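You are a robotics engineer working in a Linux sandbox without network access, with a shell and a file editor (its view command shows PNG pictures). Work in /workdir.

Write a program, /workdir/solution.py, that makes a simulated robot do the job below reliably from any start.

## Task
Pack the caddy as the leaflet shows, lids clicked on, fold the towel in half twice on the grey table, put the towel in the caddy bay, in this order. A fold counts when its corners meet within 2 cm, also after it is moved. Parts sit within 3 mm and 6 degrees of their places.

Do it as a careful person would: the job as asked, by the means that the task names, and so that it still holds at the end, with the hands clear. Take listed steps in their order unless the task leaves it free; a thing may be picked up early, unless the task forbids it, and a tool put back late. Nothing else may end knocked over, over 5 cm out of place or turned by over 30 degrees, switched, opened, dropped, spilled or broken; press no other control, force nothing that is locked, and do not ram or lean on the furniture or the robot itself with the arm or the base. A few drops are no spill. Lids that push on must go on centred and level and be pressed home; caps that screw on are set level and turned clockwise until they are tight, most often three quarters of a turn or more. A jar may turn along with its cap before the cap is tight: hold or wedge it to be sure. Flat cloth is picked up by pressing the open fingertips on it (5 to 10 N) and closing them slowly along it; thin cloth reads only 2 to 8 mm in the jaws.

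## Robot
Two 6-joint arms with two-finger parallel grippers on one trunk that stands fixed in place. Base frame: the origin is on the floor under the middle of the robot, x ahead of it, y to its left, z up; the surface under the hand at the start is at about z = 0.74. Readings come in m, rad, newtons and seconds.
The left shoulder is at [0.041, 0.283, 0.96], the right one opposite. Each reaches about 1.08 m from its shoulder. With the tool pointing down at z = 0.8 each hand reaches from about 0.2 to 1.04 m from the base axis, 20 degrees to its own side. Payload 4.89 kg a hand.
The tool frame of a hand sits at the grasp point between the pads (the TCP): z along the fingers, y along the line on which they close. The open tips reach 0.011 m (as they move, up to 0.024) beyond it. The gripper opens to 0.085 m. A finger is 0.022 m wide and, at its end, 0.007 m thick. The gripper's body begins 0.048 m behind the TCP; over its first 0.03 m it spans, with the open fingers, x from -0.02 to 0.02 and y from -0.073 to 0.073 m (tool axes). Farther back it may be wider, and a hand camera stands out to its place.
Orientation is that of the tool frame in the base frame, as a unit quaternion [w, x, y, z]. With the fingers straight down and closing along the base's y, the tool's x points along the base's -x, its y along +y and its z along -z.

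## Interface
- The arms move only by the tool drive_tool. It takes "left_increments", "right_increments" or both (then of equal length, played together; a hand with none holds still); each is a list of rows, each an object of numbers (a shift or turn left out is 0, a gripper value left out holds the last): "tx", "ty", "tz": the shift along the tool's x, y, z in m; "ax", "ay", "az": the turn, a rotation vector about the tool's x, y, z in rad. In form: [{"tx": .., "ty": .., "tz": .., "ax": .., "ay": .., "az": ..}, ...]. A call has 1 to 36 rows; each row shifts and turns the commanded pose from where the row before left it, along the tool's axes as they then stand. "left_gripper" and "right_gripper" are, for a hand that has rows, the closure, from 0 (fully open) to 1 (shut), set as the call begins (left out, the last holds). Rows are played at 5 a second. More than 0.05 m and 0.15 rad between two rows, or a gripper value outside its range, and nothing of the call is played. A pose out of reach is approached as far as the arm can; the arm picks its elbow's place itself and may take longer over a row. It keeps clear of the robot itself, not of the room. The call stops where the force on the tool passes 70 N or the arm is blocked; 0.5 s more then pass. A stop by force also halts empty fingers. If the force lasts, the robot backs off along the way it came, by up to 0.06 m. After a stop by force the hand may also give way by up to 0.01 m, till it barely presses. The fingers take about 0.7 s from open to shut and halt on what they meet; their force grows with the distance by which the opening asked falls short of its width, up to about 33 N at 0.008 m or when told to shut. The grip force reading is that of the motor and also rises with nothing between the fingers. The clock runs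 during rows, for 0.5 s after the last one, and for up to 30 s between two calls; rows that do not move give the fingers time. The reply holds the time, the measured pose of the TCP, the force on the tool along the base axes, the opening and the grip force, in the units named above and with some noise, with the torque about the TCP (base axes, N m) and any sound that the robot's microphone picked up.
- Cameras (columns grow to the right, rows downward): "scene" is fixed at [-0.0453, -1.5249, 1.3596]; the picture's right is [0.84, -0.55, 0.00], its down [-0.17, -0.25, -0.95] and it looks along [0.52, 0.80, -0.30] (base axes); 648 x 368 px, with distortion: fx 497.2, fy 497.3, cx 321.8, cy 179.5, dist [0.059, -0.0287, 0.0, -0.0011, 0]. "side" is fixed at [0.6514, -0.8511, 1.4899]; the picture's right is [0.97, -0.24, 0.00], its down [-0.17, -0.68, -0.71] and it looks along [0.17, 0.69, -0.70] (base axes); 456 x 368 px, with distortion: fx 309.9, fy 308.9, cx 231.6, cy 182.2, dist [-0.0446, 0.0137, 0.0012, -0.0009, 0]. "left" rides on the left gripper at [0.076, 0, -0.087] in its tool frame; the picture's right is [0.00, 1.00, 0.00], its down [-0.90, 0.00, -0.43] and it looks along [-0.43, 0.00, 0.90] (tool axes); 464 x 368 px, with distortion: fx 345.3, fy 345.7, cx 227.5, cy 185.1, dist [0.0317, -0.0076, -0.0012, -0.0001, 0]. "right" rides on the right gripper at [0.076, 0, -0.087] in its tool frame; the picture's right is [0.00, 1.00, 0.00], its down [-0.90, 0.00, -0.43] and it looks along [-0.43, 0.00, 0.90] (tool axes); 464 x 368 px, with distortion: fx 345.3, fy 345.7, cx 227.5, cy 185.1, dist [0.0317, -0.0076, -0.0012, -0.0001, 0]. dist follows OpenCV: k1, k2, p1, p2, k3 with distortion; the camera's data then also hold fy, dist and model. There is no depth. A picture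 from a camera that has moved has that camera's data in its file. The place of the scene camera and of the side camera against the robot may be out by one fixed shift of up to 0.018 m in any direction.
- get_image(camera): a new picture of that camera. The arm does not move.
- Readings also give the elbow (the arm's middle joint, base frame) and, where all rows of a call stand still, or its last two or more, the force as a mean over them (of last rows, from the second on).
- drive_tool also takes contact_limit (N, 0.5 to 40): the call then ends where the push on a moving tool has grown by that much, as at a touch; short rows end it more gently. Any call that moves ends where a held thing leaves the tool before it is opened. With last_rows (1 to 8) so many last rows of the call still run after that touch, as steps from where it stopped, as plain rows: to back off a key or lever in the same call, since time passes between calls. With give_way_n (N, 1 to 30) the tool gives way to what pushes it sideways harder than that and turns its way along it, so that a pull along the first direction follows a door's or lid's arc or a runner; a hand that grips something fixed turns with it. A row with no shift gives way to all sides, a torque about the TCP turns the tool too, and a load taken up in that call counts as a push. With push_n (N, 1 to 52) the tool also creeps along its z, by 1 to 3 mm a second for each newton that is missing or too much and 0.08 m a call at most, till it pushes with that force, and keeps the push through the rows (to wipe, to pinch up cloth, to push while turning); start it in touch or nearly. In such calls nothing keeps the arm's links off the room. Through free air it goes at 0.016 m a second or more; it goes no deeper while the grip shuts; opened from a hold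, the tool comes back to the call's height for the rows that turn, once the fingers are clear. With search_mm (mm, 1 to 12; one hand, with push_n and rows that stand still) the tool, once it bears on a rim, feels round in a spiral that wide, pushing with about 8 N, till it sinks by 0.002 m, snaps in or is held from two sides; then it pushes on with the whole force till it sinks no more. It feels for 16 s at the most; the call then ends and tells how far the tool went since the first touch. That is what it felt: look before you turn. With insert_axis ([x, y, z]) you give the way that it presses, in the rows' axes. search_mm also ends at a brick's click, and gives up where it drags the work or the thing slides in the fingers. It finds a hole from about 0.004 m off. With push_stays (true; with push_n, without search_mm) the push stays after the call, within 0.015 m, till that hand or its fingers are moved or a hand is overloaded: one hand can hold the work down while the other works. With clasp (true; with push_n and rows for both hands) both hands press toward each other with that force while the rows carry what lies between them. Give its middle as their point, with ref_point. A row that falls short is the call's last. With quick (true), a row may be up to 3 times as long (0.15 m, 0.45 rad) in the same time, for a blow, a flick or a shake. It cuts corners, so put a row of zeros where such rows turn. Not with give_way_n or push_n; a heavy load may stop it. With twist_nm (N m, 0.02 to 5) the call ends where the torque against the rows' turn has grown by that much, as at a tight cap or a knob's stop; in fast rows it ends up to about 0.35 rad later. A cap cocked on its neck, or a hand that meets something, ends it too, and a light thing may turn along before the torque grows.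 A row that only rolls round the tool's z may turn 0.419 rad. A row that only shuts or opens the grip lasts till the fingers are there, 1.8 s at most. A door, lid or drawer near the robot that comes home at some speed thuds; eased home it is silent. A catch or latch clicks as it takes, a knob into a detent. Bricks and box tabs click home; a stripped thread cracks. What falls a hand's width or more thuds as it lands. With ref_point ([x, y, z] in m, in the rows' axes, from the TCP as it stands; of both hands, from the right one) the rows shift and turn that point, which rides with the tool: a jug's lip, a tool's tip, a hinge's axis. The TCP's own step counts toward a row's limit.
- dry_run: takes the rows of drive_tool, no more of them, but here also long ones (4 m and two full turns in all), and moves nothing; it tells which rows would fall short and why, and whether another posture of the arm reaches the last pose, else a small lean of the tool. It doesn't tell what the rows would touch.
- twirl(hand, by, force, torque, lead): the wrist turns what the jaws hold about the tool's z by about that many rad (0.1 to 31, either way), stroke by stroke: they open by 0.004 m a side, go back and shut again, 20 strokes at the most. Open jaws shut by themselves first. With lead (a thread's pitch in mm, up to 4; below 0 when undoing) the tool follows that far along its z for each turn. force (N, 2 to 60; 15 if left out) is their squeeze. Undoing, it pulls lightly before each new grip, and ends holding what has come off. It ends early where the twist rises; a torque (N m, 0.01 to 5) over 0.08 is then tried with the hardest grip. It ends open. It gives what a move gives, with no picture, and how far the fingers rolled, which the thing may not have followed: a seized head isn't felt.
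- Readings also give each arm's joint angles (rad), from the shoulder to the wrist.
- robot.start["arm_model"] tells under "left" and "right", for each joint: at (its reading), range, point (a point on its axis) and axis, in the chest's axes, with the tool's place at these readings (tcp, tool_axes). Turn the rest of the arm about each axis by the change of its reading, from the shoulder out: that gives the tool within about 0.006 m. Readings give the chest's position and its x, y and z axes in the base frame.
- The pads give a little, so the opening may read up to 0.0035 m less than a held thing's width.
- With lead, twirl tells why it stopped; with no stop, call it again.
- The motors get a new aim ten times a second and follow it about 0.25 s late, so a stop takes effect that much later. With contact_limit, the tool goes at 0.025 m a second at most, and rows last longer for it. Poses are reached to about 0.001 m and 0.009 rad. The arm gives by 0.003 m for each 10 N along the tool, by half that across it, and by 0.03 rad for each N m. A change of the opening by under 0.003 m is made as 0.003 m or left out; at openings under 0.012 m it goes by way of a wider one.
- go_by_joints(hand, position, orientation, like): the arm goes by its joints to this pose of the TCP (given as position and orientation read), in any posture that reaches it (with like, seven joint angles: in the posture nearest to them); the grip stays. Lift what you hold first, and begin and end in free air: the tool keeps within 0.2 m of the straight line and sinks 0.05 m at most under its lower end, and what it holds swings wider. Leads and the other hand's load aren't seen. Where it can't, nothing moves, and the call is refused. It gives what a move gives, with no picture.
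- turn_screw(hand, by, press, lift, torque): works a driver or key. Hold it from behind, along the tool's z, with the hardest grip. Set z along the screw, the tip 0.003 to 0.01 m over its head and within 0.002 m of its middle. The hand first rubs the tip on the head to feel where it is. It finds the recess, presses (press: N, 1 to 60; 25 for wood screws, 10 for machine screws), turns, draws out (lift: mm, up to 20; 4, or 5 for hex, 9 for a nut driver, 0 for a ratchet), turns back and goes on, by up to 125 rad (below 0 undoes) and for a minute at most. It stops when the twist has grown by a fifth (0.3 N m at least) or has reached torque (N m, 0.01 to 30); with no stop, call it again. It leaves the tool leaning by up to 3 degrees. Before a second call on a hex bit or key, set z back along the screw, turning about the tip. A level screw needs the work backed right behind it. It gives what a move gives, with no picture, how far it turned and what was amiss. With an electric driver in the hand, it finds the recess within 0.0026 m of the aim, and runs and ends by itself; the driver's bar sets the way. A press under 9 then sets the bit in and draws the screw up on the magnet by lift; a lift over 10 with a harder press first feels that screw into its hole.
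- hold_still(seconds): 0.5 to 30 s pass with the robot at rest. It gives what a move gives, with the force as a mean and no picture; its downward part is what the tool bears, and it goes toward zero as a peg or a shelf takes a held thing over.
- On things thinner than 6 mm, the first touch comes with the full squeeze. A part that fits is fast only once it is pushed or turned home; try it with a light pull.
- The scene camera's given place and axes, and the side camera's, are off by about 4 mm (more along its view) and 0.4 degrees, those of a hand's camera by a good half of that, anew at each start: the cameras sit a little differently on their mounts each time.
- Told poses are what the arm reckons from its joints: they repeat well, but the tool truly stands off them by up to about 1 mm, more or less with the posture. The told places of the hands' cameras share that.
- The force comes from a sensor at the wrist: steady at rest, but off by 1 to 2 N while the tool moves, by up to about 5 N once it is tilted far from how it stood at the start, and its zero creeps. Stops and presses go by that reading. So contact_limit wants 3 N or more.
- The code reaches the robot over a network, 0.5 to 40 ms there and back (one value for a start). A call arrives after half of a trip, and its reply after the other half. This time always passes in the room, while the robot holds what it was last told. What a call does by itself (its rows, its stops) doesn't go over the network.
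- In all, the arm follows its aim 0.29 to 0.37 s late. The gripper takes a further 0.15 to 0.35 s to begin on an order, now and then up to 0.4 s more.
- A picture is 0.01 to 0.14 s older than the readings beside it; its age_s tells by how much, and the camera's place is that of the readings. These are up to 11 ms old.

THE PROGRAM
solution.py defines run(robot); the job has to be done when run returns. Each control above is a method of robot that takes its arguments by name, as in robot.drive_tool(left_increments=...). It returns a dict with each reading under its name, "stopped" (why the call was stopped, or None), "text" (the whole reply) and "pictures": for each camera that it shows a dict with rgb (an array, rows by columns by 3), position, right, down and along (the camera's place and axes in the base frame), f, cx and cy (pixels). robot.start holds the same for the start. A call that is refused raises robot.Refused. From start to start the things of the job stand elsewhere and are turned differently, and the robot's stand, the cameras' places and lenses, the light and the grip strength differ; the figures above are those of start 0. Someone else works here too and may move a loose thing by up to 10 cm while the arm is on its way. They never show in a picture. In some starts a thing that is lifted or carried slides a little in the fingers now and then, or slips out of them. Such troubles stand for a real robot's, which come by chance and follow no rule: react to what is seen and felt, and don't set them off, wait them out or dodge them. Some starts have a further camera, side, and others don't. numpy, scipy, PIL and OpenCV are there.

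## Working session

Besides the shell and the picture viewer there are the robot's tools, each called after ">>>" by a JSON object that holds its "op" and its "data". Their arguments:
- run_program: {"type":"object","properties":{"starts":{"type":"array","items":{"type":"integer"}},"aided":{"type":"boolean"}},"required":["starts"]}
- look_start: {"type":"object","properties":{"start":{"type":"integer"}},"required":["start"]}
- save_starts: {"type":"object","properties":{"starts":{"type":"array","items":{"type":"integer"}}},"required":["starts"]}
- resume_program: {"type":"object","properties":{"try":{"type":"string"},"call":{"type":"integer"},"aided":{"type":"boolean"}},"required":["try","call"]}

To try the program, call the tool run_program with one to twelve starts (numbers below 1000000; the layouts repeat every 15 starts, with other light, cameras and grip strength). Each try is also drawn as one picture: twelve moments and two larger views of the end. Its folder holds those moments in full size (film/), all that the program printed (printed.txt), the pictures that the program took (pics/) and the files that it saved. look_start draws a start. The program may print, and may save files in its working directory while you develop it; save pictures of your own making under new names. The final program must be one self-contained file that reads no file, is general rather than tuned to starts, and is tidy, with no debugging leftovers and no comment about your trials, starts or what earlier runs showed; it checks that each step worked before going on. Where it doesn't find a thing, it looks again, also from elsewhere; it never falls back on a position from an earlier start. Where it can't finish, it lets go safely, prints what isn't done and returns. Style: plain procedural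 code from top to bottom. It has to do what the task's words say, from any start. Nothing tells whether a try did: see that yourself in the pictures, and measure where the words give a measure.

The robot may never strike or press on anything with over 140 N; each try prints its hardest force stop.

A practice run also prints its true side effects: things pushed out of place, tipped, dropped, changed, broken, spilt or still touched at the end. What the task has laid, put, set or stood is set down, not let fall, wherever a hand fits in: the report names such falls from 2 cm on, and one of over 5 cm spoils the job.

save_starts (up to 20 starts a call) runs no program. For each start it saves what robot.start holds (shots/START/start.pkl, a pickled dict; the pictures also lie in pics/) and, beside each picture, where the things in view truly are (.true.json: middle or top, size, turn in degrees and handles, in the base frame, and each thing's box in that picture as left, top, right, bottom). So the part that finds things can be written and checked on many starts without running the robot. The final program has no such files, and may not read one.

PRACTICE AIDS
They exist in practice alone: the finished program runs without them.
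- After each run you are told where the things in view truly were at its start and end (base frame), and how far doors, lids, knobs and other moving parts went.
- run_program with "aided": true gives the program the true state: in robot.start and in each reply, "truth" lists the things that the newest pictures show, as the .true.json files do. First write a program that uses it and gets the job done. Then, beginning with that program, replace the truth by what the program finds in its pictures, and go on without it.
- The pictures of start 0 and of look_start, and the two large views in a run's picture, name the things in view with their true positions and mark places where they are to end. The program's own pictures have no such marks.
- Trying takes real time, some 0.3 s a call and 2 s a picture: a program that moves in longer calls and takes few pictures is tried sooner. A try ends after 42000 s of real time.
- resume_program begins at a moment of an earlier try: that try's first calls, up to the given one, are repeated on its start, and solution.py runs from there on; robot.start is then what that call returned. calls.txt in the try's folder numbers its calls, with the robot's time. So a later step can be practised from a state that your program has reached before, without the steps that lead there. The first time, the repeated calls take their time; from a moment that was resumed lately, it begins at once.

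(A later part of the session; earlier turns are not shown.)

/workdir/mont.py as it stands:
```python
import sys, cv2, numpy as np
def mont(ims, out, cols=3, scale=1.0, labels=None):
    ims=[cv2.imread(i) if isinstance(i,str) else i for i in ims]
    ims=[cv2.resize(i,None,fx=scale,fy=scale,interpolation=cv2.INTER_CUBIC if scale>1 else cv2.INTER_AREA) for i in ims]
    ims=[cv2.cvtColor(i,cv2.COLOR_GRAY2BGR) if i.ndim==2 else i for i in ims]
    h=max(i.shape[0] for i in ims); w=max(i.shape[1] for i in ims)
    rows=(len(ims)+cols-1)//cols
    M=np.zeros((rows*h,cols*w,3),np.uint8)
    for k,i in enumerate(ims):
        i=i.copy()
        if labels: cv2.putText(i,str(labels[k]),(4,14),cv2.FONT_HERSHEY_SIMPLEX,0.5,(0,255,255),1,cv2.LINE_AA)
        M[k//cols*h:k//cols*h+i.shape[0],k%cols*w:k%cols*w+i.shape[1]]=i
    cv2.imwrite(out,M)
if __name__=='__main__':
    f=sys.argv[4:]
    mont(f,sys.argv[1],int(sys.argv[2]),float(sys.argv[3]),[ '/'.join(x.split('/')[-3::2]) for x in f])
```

View /workdir/v/a.png

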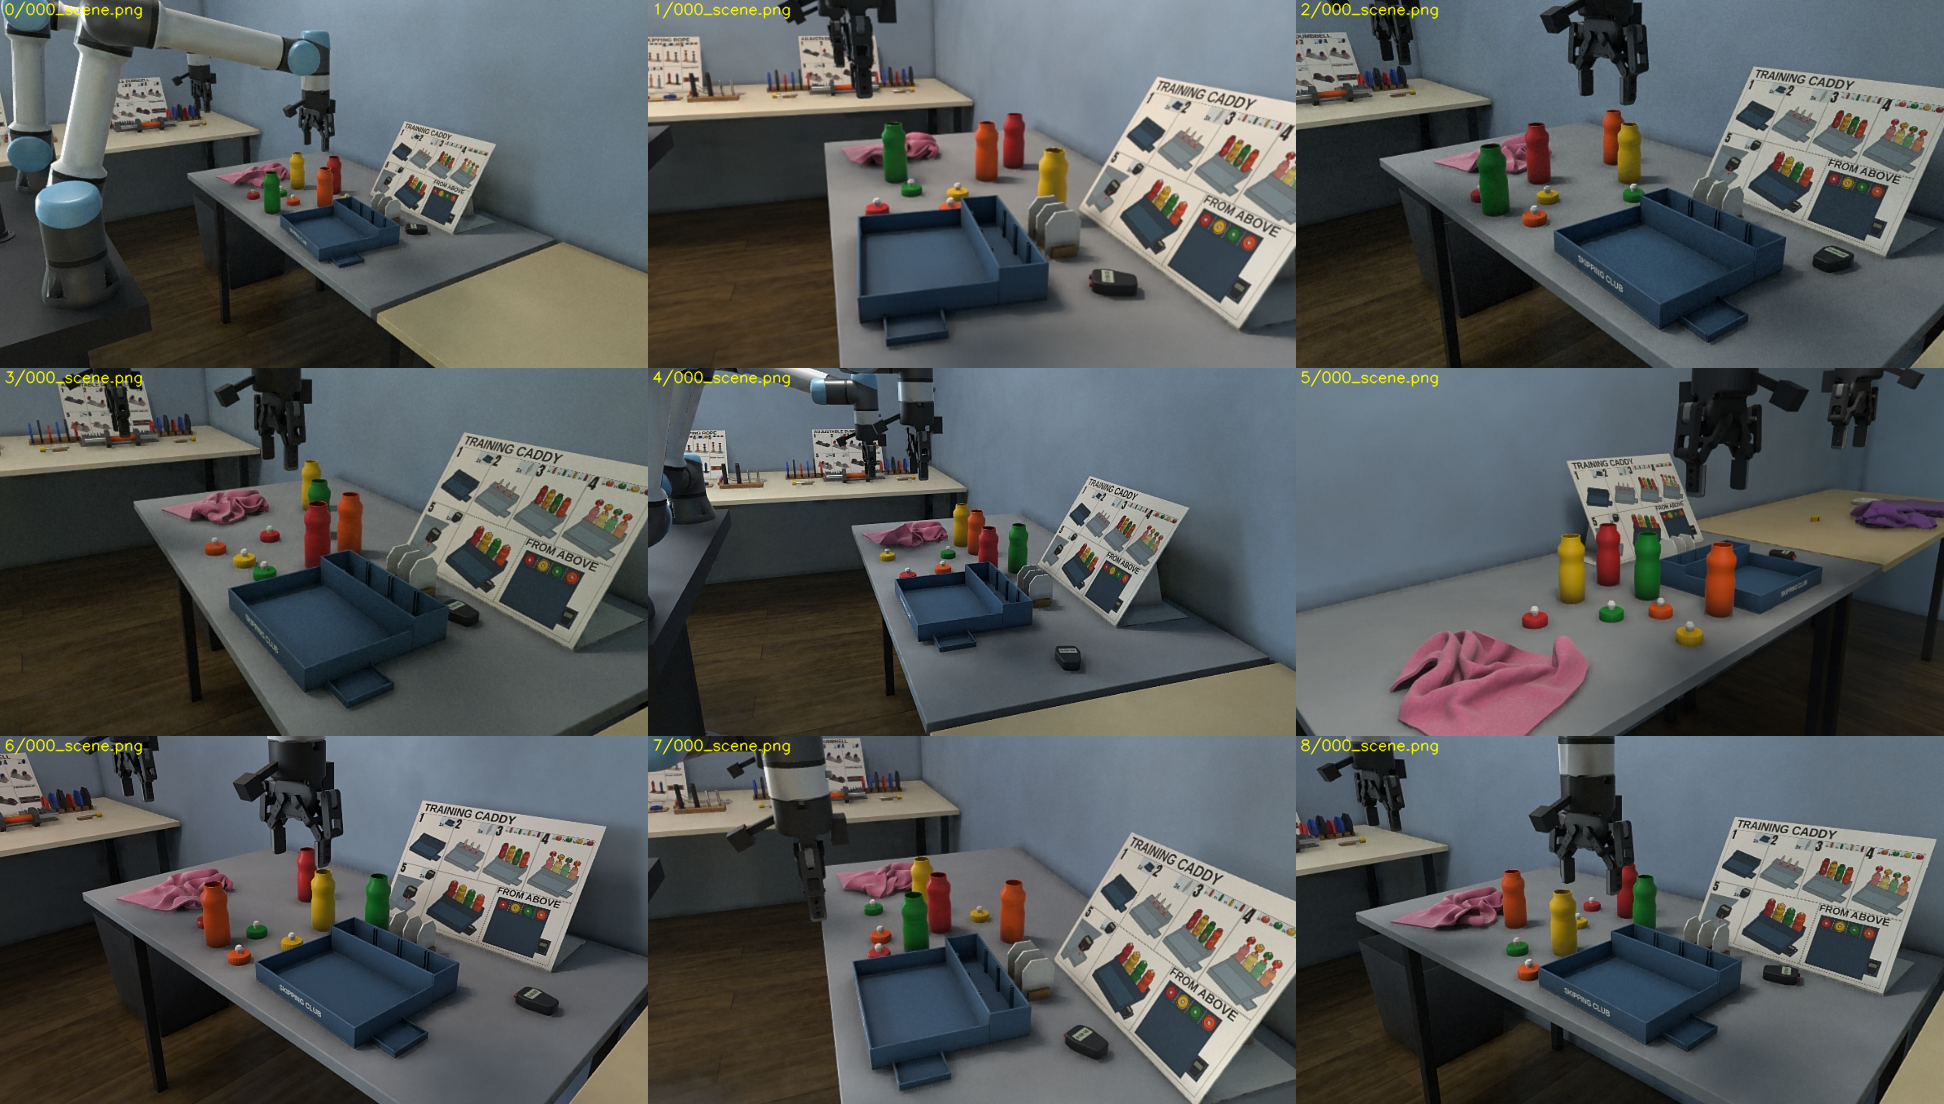

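View /workdir/v/b.png

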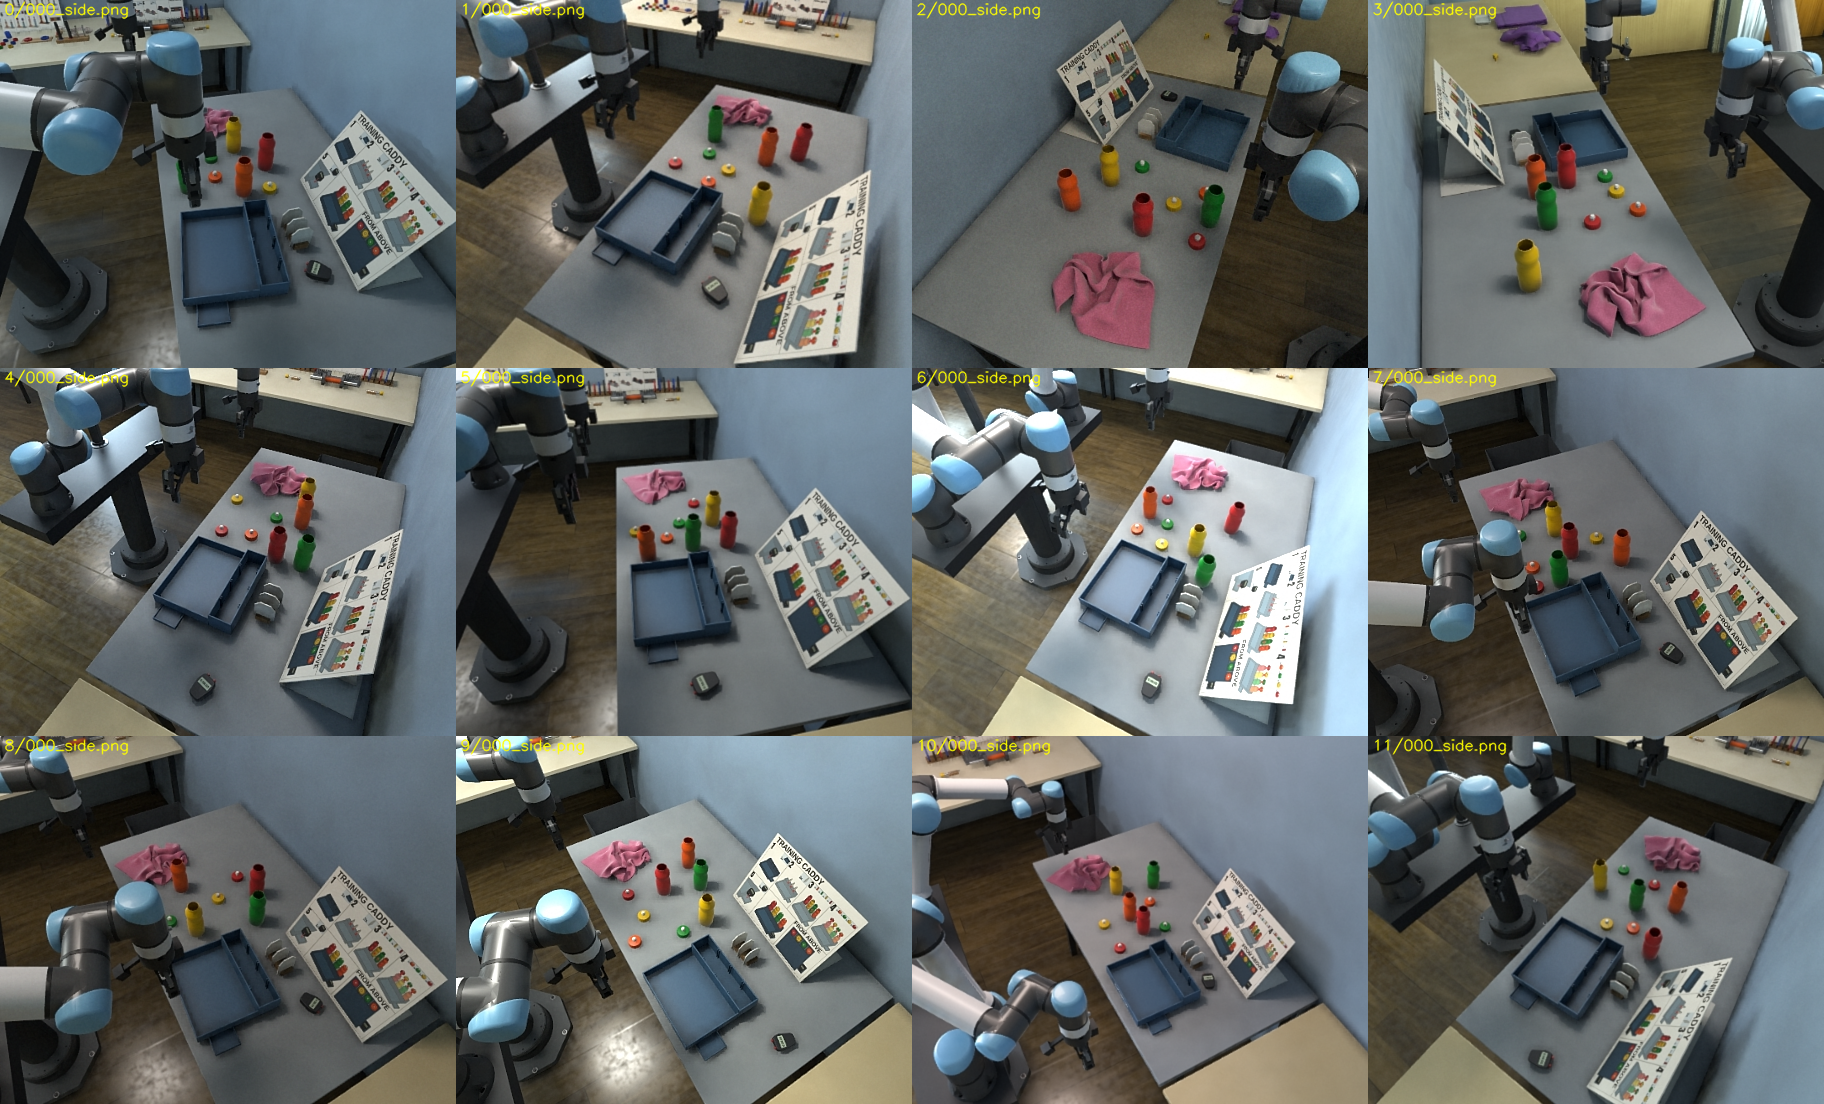

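View /workdir/v/c.png

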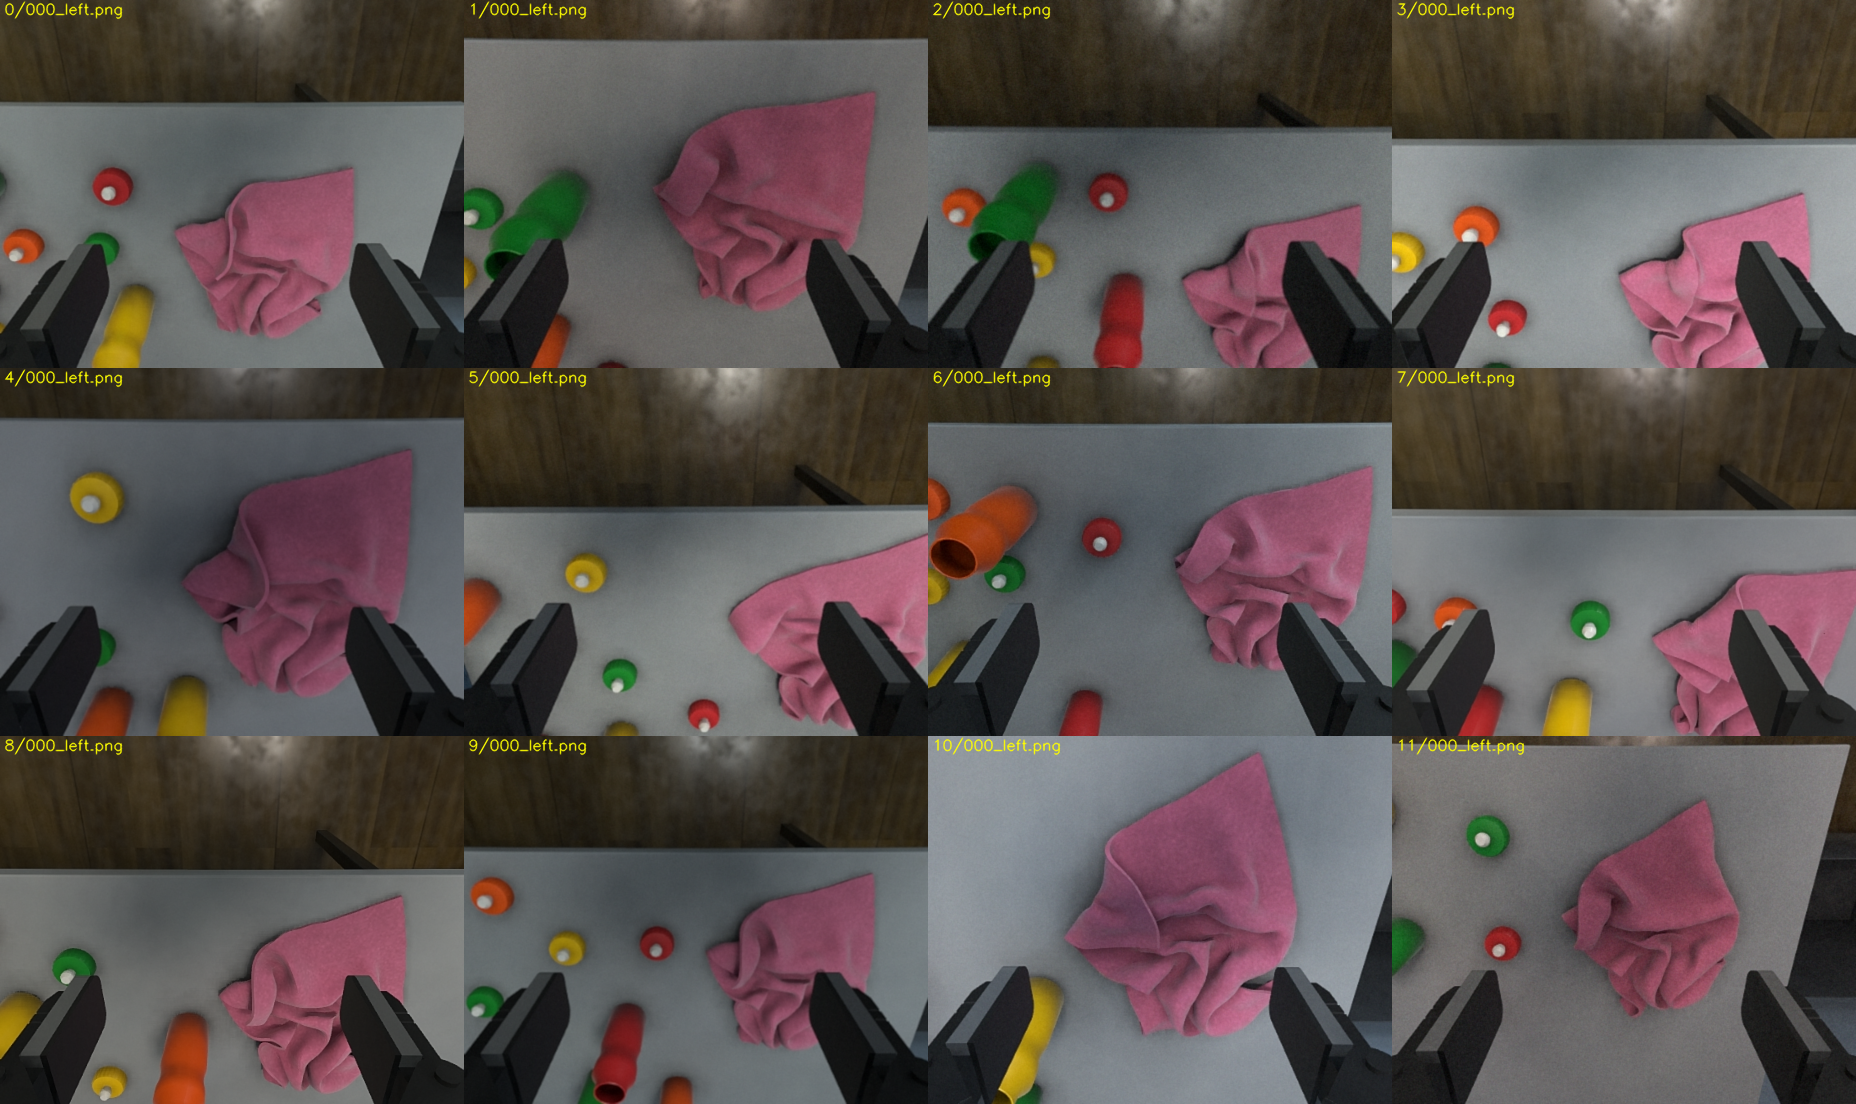

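View /workdir/v/d.png

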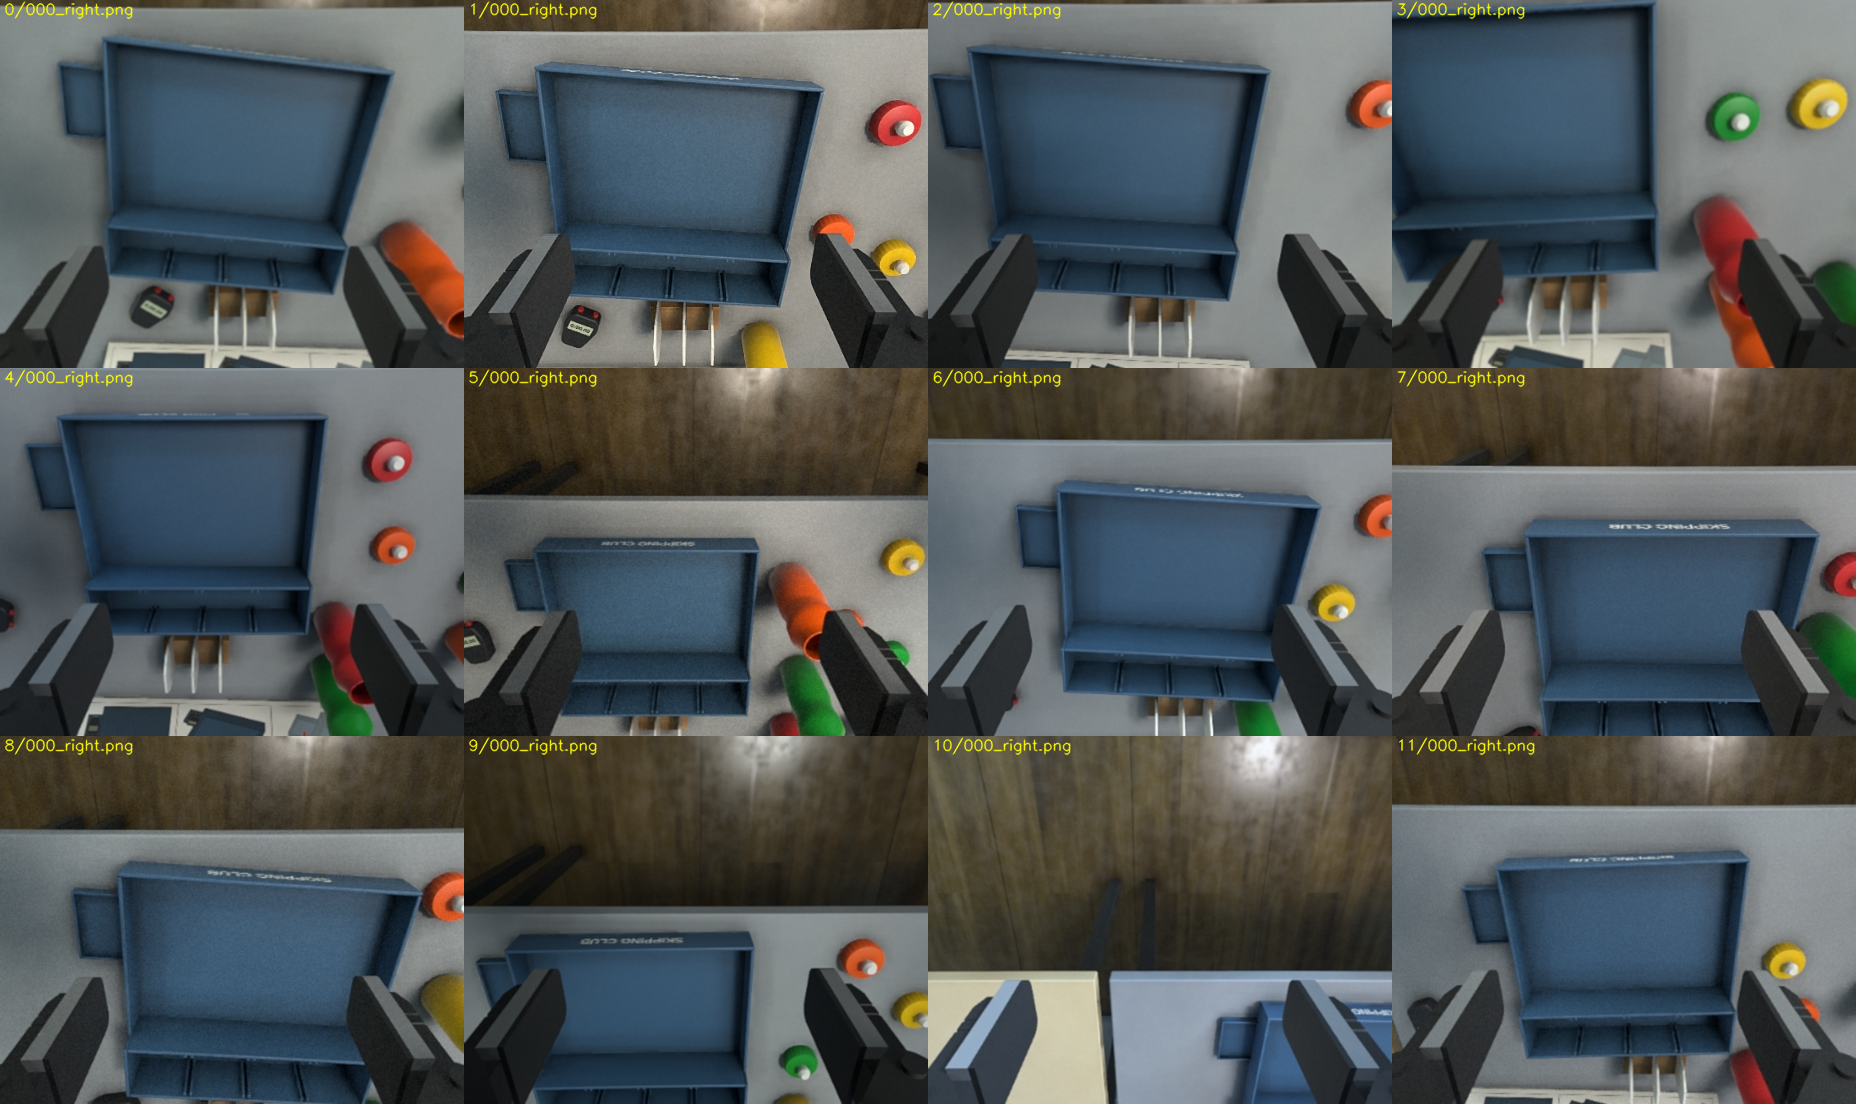

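```bash
cd /workdir; mkdir -p src; cat > src/x_base.py <<'E'
import time, math, pickle
import numpy as np, cv2
from scipy.spatial.transform import Rotation as Rot
np.set_printoptions(precision=4, suppress=True, linewidth=200)
S={}
DOWN=np.array([[-1.,0,0],[0,1,0],[0,0,-1]])
def Rz(a): return Rot.from_rotvec([0,0,a]).as_matrix()
def Ry(a): return Rot.from_rotvec([0,a,0]).as_matrix()
def Rx(a): return Rot.from_rotvec([a,0,0]).as_matrix()
def down(yaw=0,tilt=0): return Rz(np.radians(yaw))@Ry(-np.radians(tilt))@DOWN
def pose(h):
    r=S['r']; q=r[h+'_orientation']
    return np.array(r[h+'_position']), Rot.from_quat([q[1],q[2],q[3],q[0]]).as_matrix()
def rows(p0,R0,p1,R1,step=0.045,turn=0.14,n=None):
    rv=Rot.from_matrix(R0.T@R1).as_rotvec()
    n=n or max(1,int(np.ceil(max(np.linalg.norm(p1-p0)/step,np.linalg.norm(rv)/turn))))
    out=[];R=R0
    for i in range(n):
        t=R.T@(p1-p0)/n; a=rv/n
        out.append(dict(tx=float(t[0]),ty=float(t[1]),tz=float(t[2]),ax=float(a[0]),ay=float(a[1]),az=float(a[2])))
        R=R@Rot.from_rotvec(a).as_matrix()
    return out
def drive(**k):
    t=time.time()
    r=S['robot'].drive_tool(**k); S['r']=r; S['wall']=time.time()-t
    return r
def move(h,p,R=None,grip=None,step=0.045,still=0,**k):
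    p0,R0=pose(h); p=np.array(p,float)
    if R is None: R=R0
    rw=rows(p0,R0,p,R,step)+[{'tx':0.0}]*still
    if grip is not None: k[h+'_gripper']=grip
    for i in range(0,len(rw),36):
        r=drive(**{h+'_increments':rw[i:i+36]},**k)
        if r['stopped']: break
    p1,R1=pose(h)
    print('move',h,p,'err mm',(p1-p)*1000,'rot',np.degrees(Rot.from_matrix(R1@R.T).as_rotvec()),'F',r[h+'_force'],'open',r[h+'_opening'],'stop',r['stopped'],'t',r['t'],'wall %.1f'%S['wall'],list(r['pictures']))
    return r
def snap(c,name):
    t=time.time()
    r=S['robot'].get_image(camera=c)
    p=r['pictures'][c]
    pickle.dump((p,r.get('truth'),{k:v for k,v in S['r'].items() if k not in('pictures','truth')}),open(name+'.pkl','wb'))
    print('snap',name,'wall %.1f'%(time.time()-t), [k for k in r])
    return p
def thing(n):
    return [x for x in S['truth'] if x['name']==n]
E
cat > src/x1.py <<'E'
def run(robot):
    S['robot']=robot; S['r']=robot.start; S['truth']=robot.start['truth']
    print(type(S['truth']))
    if isinstance(S['truth'],dict): S['truth']=S['truth']['things']
    r=move('right',[0.85,-0.38,1.05],down(0,35))
    print(r['text'])
    snap('right','leaf0')
    for i,(y,z) in enumerate([(-0.27,1.04),(-0.45,1.04),(-0.45,0.95),(-0.27,0.95)]):
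        move('right',[0.98,y,z],down(0,35)); snap('right','leaf%d'%(i+1))
    move('right',[0.87,-0.36,0.95],down(-6,0)); snap('right','cad0')
    move('right',[0.87,-0.38,0.86],down(-6,0)); snap('right','cad1')
    move('right',[0.87,-0.38,0.90],down(84,0)); snap('right','cad2')
    move('right',[0.90,-0.40,0.90],down(-96,0)); snap('right','cad3')
    move('right',[0.965,-0.40,0.88],down(-90,0)); snap('right','div0')
    move('right',[0.965,-0.36,0.88],down(0,0)); snap('right','div1')
    move('right',[0.98,-0.49,0.86],down(0,0)); snap('right','watch')
    move('right',[0.72,-0.53,0.84],down(0,0)); snap('right','pocket')
    move('left',[0.85,0.27,1.05],down(0,0)); snap('left','towel')
    move('left',[0.70,0.07,0.85],down(0,0)); snap('left','lid')
E
cat src/x_base.py src/x1.py > solution.py
```

```text
(no output)
```

>>> {"op": "run_program", "data": {"starts": [0], "aided": true}}

```text
start 0: the program ran to its end; ended at 32 s after 30 calls; force stops 0; side effects: none; picture: runs/002_start0/film.png
truly, at the start (base frame, m): training caddy middle [0.761, -0.401, 0.77], turned -96.0 degrees; caddy divider middle [0.965, -0.324, 0.782], turned -90.0 degrees; caddy divider middle [0.965, -0.36, 0.782], turned -90.0 degrees; caddy divider middle [0.965, -0.396, 0.782], turned -90.0 degrees; black stopwatch middle [0.979, -0.491, 0.75], turned 51.0 degrees; sports bottle middle [0.974, -0.049, 0.81], turned -85.0 degrees; sports bottle middle [0.888, 0.075, 0.81], turned -27.0 degrees; sports bottle middle [0.688, -0.097, 0.81], turned 63.0 degrees; sports bottle middle [0.865, -0.153, 0.81], turned 165.0 degrees; bottle lid middle [0.695, 0.067, 0.757], turned -177.0 degrees; bottle lid middle [0.953, -0.162, 0.757], turned 137.0 degrees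; bottle lid middle [0.793, 0.036, 0.757], turned -35.0 degrees; bottle lid middle [0.786, -0.068, 0.757], turned 29.0 degrees; towel middle [0.829, 0.267, 0.755], its own corners [[0.889, 0.351, 0.743], [0.908, 0.199, 0.743], [0.805, 0.199, 0.796], [0.671, 0.371, 0.743]], 42% lying open; grey table top [0.945, -0.125, 0.74], turned -90.0 degrees; caddy bay top [0.73, -0.37, 0.744], turned -96.0 degrees
truly, at the end (base frame, m): training caddy middle [0.761, -0.401, 0.77], turned -96.0 degrees; caddy divider middle [0.965, -0.324, 0.782], turned -90.0 degrees; caddy divider middle [0.965, -0.36, 0.782], turned -90.0 degrees; caddy divider middle [0.965, -0.396, 0.782], turned -90.0 degrees; black stopwatch middle [0.979, -0.491, 0.75], turned 51.0 degrees; sports bottle middle [0.974, -0.049, 0.81], turned -85.0 degrees; sports bottle middle [0.888, 0.075, 0.81], turned -27.0 degrees; sports bottle middle [0.688, -0.097, 0.81], turned 63.0 degrees; sports bottle middle [0.865, -0.153, 0.81], turned 165.0 degrees; bottle lid middle [0.695, 0.067, 0.757], turned -177.0 degrees; bottle lid middle [0.953, -0.162, 0.757], turned 137.0 degrees; bottle lid middle [0.793, 0.036, 0.757], turned -35.0 degrees; bottle lid middle [0.786, -0.068, 0.757], turned 29.0 degrees; towel middle [0.829, 0.267, 0.755], its own corners [[0.889, 0.351, 0.743], [0.908, 0.199, 0.743], [0.805, 0.199, 0.796], [0.671, 0.371, 0.743]], 42% lying open; grey table top [0.945, -0.125, 0.74], turned -90.0 degrees; caddy bay top [0.73, -0.37, 0.744], turned -96.0 degrees
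] rot [0.1093 0.1962 0.0345] F [-0.4, 1.6, -0.1] open 0.0853 stop None t 6.5 wall 3.5 []
snap leaf3 wall 1.1 ['stopped', 'text', 'taken', 'truth', 'pictures']
move right [ 0.98 -0.27  0.95] err mm [ 0.7 -0.2 -0.4] rot [ 0.0344  0.3398 -0.1092] F [0.0, 1.1, 0.2] open 0.0853 stop None t 8.4 wall 4.4 []
snap leaf4 wall 1.0 ['stopped', 'text', 'taken', 'truth', 'pictures']
move right [ 0.87 -0.36  0.95] err mm [-0.8  0.6 -0.4] rot [-0.1264 -0.2228  0.1551] F [0.2, 0.2, -0.1] open 0.0853 stop None t 10.1 wall 3.9 []
snap cad0 wall 1.0 ['stopped', 'text', 'taken', 'truth', 'pictures']
move right [ 0.87 -0.38  0.86] err mm [ 0.2 -0.2  0.4] rot [-0.2288  0.012   0.0407] F [0.2, 0.6, 0.3] open 0.0853 stop None t 11.4 wall 3.1 []
snap cad1 wall 1.4 ['stopped', 'text', 'taken', 'truth', 'pictures']
move right [ 0.87 -0.38  0.9 ] err mm [ 0.1 -0.5 -0.6] rot [ 0.0852  0.0767 -0.3237] F [0.0, -0.5, -0.7] open 0.0853 stop None t 14.6 wall 7.1 []
snap cad2 wall 1.0 ['stopped', 'text', 'taken', 'truth', 'pictures']
move right [ 0.9 -0.4  0.9] err mm [-0.3 -0.6 -0.5] rot [ 0.0767 -0.0852 -0.    ] F [-0.2, 0.2, -0.2] open 0.0853 stop None t 19.9 wall 11.7 []
snap cad3 wall 1.3 ['stopped', 'text', 'taken', 'truth', 'pictures']
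move right [ 0.965 -0.4    0.88 ] err mm [0.2 0.6 0.9] rot [0.     0.     0.1621] F [-0.1, 0.1, 0.1] open 0.0853 stop None t 21.1 wall 2.5 []
snap div0 wall 0.9 ['stopped', 'text', 'taken', 'truth', 'pictures']
move right [ 0.965 -0.36   0.88 ] err mm [ 0.2  0.1 -1.4] rot [0.     0.1146 0.2292] F [0.7, 0.2, 0.2] open 0.0853 stop None t 24.2 wall 6.1 []
snap div1 wall 0.8 ['stopped', 'text', 'taken', 'truth', 'pictures']
move right [ 0.98 -0.49  0.86] err mm [-6.2 31.8  4.6] rot [ 0.1146 -0.2292 -0.2292] F [-0.3, 1.2, -0.2] open 0.0853 stop None t 25.5 wall 2.9 []
snap watch wall 1.2 ['stopped', 'text', 'taken', 'truth', 'pictures']
move right [ 0.72 -0.53  0.84] err mm [-0.4  0.1  0.2] rot [ 0.1146 -0.3438 -0.1146] F [-0.7, 0.5, 0.4] open 0.0853 stop None t 27.7 wall 4.8 []
snap pocket wall 0.9 ['stopped', 'text', 'taken', 'truth', 'pictures']
move left [0.85 0.27 1.05] err mm [ 0.  -0.1 -0.3] rot [-0.1146  0.      0.    ] F [-0.3, -0.1, 0.8] open 0.0853 stop None t 29.9 wall 4.4 []
snap towel wall 0.9 ['stopped', 'text', 'taken', 'truth', 'pictures']
move left [0.7  0.07 0.85] err mm [-0.6  0.5 -0.2] rot [0.1146 0.     0.    ] F [0.6, 0.2, 0.3] open 0.0853 stop None t 32.2 wall 5.2 []
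snap lid wall 1.3 ['stopped', 'text', 'taken', 'truth', 'pictures']
```

```bash
cd /workdir; ls -R runs/002_start0 | head -80; head -50 runs/002_start0/printed.txt; cat runs/002_start0/calls.txt | head -20
cat > pk.py <<'E'
import sys,pickle,cv2
from mont import mont
f=sys.argv[4:]
mont([pickle.load(open(x,'rb'))[0]['rgb'][:,:,::-1] for x in f],sys.argv[1],int(sys.argv[2]),float(sys.argv[3]),[x.split('/')[-1] for x in f])
E
python3 - <<'E'
import pickle,cv2,glob
from mont import mont
L=lambda n: pickle.load(open(glob.glob(f'runs/002_start0/**/{n}.pkl',recursive=True)[0],'rb'))[0]['rgb'][:,:,::-1]
mont([L('leaf%d'%i)[::-1,::-1] for i in range(1,5)],'v/a.png',2,2)
mont([L(n) for n in 'cad0 cad1 cad2 cad3'.split()],'v/b.png',2,2)
mont([L(n) for n in 'div0 div1 watch pocket towel lid'.split()],'v/c.png',3,1.4)
mont([L('leaf0')[::-1,::-1]],'v/d.png',1,3)
E
```

```text
runs/002_start0:
cad0.pkl
cad1.pkl
cad2.pkl
cad3.pkl
calls.txt
div0.pkl
div1.pkl
film
film.png
leaf0.pkl
leaf1.pkl
leaf2.pkl
leaf3.pkl
leaf4.pkl
lid.pkl
pics
pocket.pkl
printed.txt
solution.py
towel.pkl
watch.pkl

runs/002_start0/film:
00_0s.png
01_5s.png
02_5s.png
03_11s.png
04_11s.png
05_20s.png
06_20s.png
07_26s.png
08_26s.png
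09_32s.png
10_32s.png
11_32s.png

runs/002_start0/pics:
000_left.json
000_left.png
000_right.json
000_right.png
000_scene.json
000_scene.png
000_side.json
000_side.png
002_right.json
002_right.png
004_right.json
004_right.png
007_right.json
007_right.png
009_right.json
009_right.png
011_right.json
011_right.png
013_right.json
013_right.png
016_right.json
016_right.png
018_right.json
018_right.png
021_right.json
021_right.png
023_right.json
023_right.png
025_right.json
025_right.png
028_right.json
028_right.png
030_right.json
030_right.png
032_left.json
032_left.png
035_left.json
035_left.png
<class 'list'>
move right [ 0.85 -0.38  1.05] err mm [-0.4  0.   0.1] rot [ 0.1437 -0.0224 -0.0748] F [-0.4, 1.3, 0.1] open 0.0853 stop None t 1.7 wall 4.4 []
t: 1.7
left_position: [0.5793, 0.2138, 1.0612]
left_orientation: [0.001, 0.0, 1.0, 0.0]
left_force: [0.1, -0.1, 0.0]
left_moment: [0.02, 0.0, -0.01]
left_opening: 0.0853
left_gripper_force: 0.1
left_joint angles: [0.136, 0.138, 0.0, 1.634, 1.773, 1.571, 0.136]
left_elbow: [0.117, 0.4052, 1.381]
right_position: [0.8496, -0.38, 1.0501]
right_orientation: [0.301, 0.001, 0.954, 0.001]
right_force: [-0.4, 1.3, 0.1]
right_moment: [-0.17, -0.06, -0.11]
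right_opening: 0.0853
right_gripper_force: 0.0
right_joint angles: [-0.147, 0.469, 0.0, 1.487, 2.562, 1.485, -0.119]
right_elbow: [0.2519, -0.441, 1.3389]
right joints allow a turn about the tool's z of: [3.142, -2.793]
chest position: [-0.0001, -0.0, 0.96]
chest axes: [[1.0, 0.0001, 0.0], [-0.0001, 1.0, 0.0], [0.0, 0.0, 1.0]]
snap leaf0 wall 1.8 ['stopped', 'text', 'taken', 'truth', 'pictures']
move right [ 0.98 -0.27  1.04] err mm [ 0.1  0.  -0.7] rot [-0.0345 -0.1662  0.1093] F [0.3, 0.6, 0.2] open 0.0853 stop None t 3.4 wall 4.1 []
snap leaf1 wall 0.9 ['stopped', 'text', 'taken', 'truth', 'pictures']
move right [ 0.98 -0.45  1.04] err mm [-0.2  0.2  0.1] rot [-0.1438 -0.1662  0.0749] F [-0.5, 1.8, -0.5] open 0.0853 stop None t 5.2 wall 4.1 []
snap leaf2 wall 1.5 ['stopped', 'text', 'taken', 'truth', 'pictures']
move right [ 0.98 -0.45  0.95] err mm [-0.1 -0.2  0.4] rot [0.1093 0.1962 0.0345] F [-0.4, 1.6, -0.1] open 0.0853 stop None t 6.5 wall 3.5 []
snap leaf3 wall 1.1 ['stopped', 'text', 'taken', 'truth', 'pictures']
move right [ 0.98 -0.27  0.95] err mm [ 0.7 -0.2 -0.4] rot [ 0.0344  0.3398 -0.1092] F [0.0, 1.1, 0.2] open 0.0853 stop None t 8.4 wall 4.4 []
snap leaf4 wall 1.0 ['stopped', 'text', 'taken', 'truth', 'pictures']
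move right [ 0.87 -0.36  0.95] err mm [-0.8  0.6 -0.4] rot [-0.1264 -0.2228  0.1551] F [0.2, 0.2, -0.1] open 0.0853 stop None t 10.1 wall 3.9 []
snap cad0 wall 1.0 ['stopped', 'text', 'taken', 'truth', 'pictures']
move right [ 0.87 -0.38  0.86] err mm [ 0.2 -0.2  0.4] rot [-0.2288  0.012   0.0407] F [0.2, 0.6, 0.3] open 0.0853 stop None t 11.4 wall 3.1 []
snap cad1 wall 1.4 ['stopped', 'text', 'taken', 'truth', 'pictures']
move right [ 0.87 -0.38  0.9 ] err mm [ 0.1 -0.5 -0.6] rot [ 0.0852  0.0767 -0.3237] F [0.0, -0.5, -0.7] open 0.0853 stop None t 14.6 wall 7.1 []
snap cad2 wall 1.0 ['stopped', 'text', 'taken', 'truth', 'pictures']
move right [ 0.9 -0.4  0.9] err mm [-0.3 -0.6 -0.5] rot [ 0.0767 -0.0852 -0.    ] F [-0.2, 0.2, -0.2] open 0.0853 stop None t 19.9 wall 11.7 []
snap cad3 wall 1.3 ['stopped', 'text', 'taken', 'truth', 'pictures']
move right [ 0.965 -0.4    0.88 ] err mm [0.2 0.6 0.9] rot [0.     0.     0.1621] F [-0.1, 0.1, 0.1] open 0.0853 stop None t 21.1 wall 2.5 []
snap div0 wall 0.9 ['stopped', 'text', 'taken', 'truth', 'pictures']
move right [ 0.965 -0.36   0.88 ] err mm [ 0.2  0.1 -1.4] rot [0.     0.1146 0.2292] F [0.7, 0.2, 0.2] open 0.0853 stop None t 24.2 wall 6.1 []
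snap div1 wall 0.8 ['stopped', 'text', 'taken', 'truth', 'pictures']
move right [ 0.98 -0.49  0.86] err mm [-6.2 31.8  4.6] rot [ 0.1146 -0.2292 -0.2292] F [-0.3, 1.2, -0.2] open 0.0853 stop None t 25.5 wall 2.9 []
snap watch wall 1.2 ['stopped', 'text', 'taken', 'truth', 'pictures']
move right [ 0.72 -0.53  0.84] err mm [-0.4  0.1  0.2] rot [ 0.1146 -0.3438 -0.1146] F [-0.7, 0.5, 0.4] open 0.0853 stop None t 27.7 wall 4.8 []
snap pocket wall 0.9 ['stopped', 'text', 'taken', 'truth', 'pictures']
move left [0.85 0.27 1.05] err mm [ 0.  -0.1 -0.3] rot [-0.1146  0.      0.    ] F [-0.3, -0.1, 0.8] open 0.0853 stop None t 29.9 wall 4.4 []
snap towel wall 0.9 ['stopped', 'text', 'taken', 'truth', 'pictures']
move left [0.7  0.07 0.85] err mm [-0.6  0.5 -0.2] rot [0.1146 0.     0.    ] F [0.6, 0.2, 0.3] open 0.0853 stop None t 32.2 wall 5.2 []
1 1.7 s drive_tool
2 1.8 s get_image
3 3.4 s drive_tool
4 3.5 s get_image
5 5.2 s drive_tool
6 5.2 s get_image
7 6.5 s drive_tool
8 6.5 s get_image
9 8.4 s drive_tool
10 8.4 s get_image
11 10.1 s drive_tool
12 10.1 s get_image
13 11.4 s drive_tool
14 11.5 s get_image
15 14.6 s drive_tool
16 14.6 s get_image
17 19.9 s drive_tool
18 19.9 s get_image
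19 21.1 s drive_tool
20 21.1 s get_image
```

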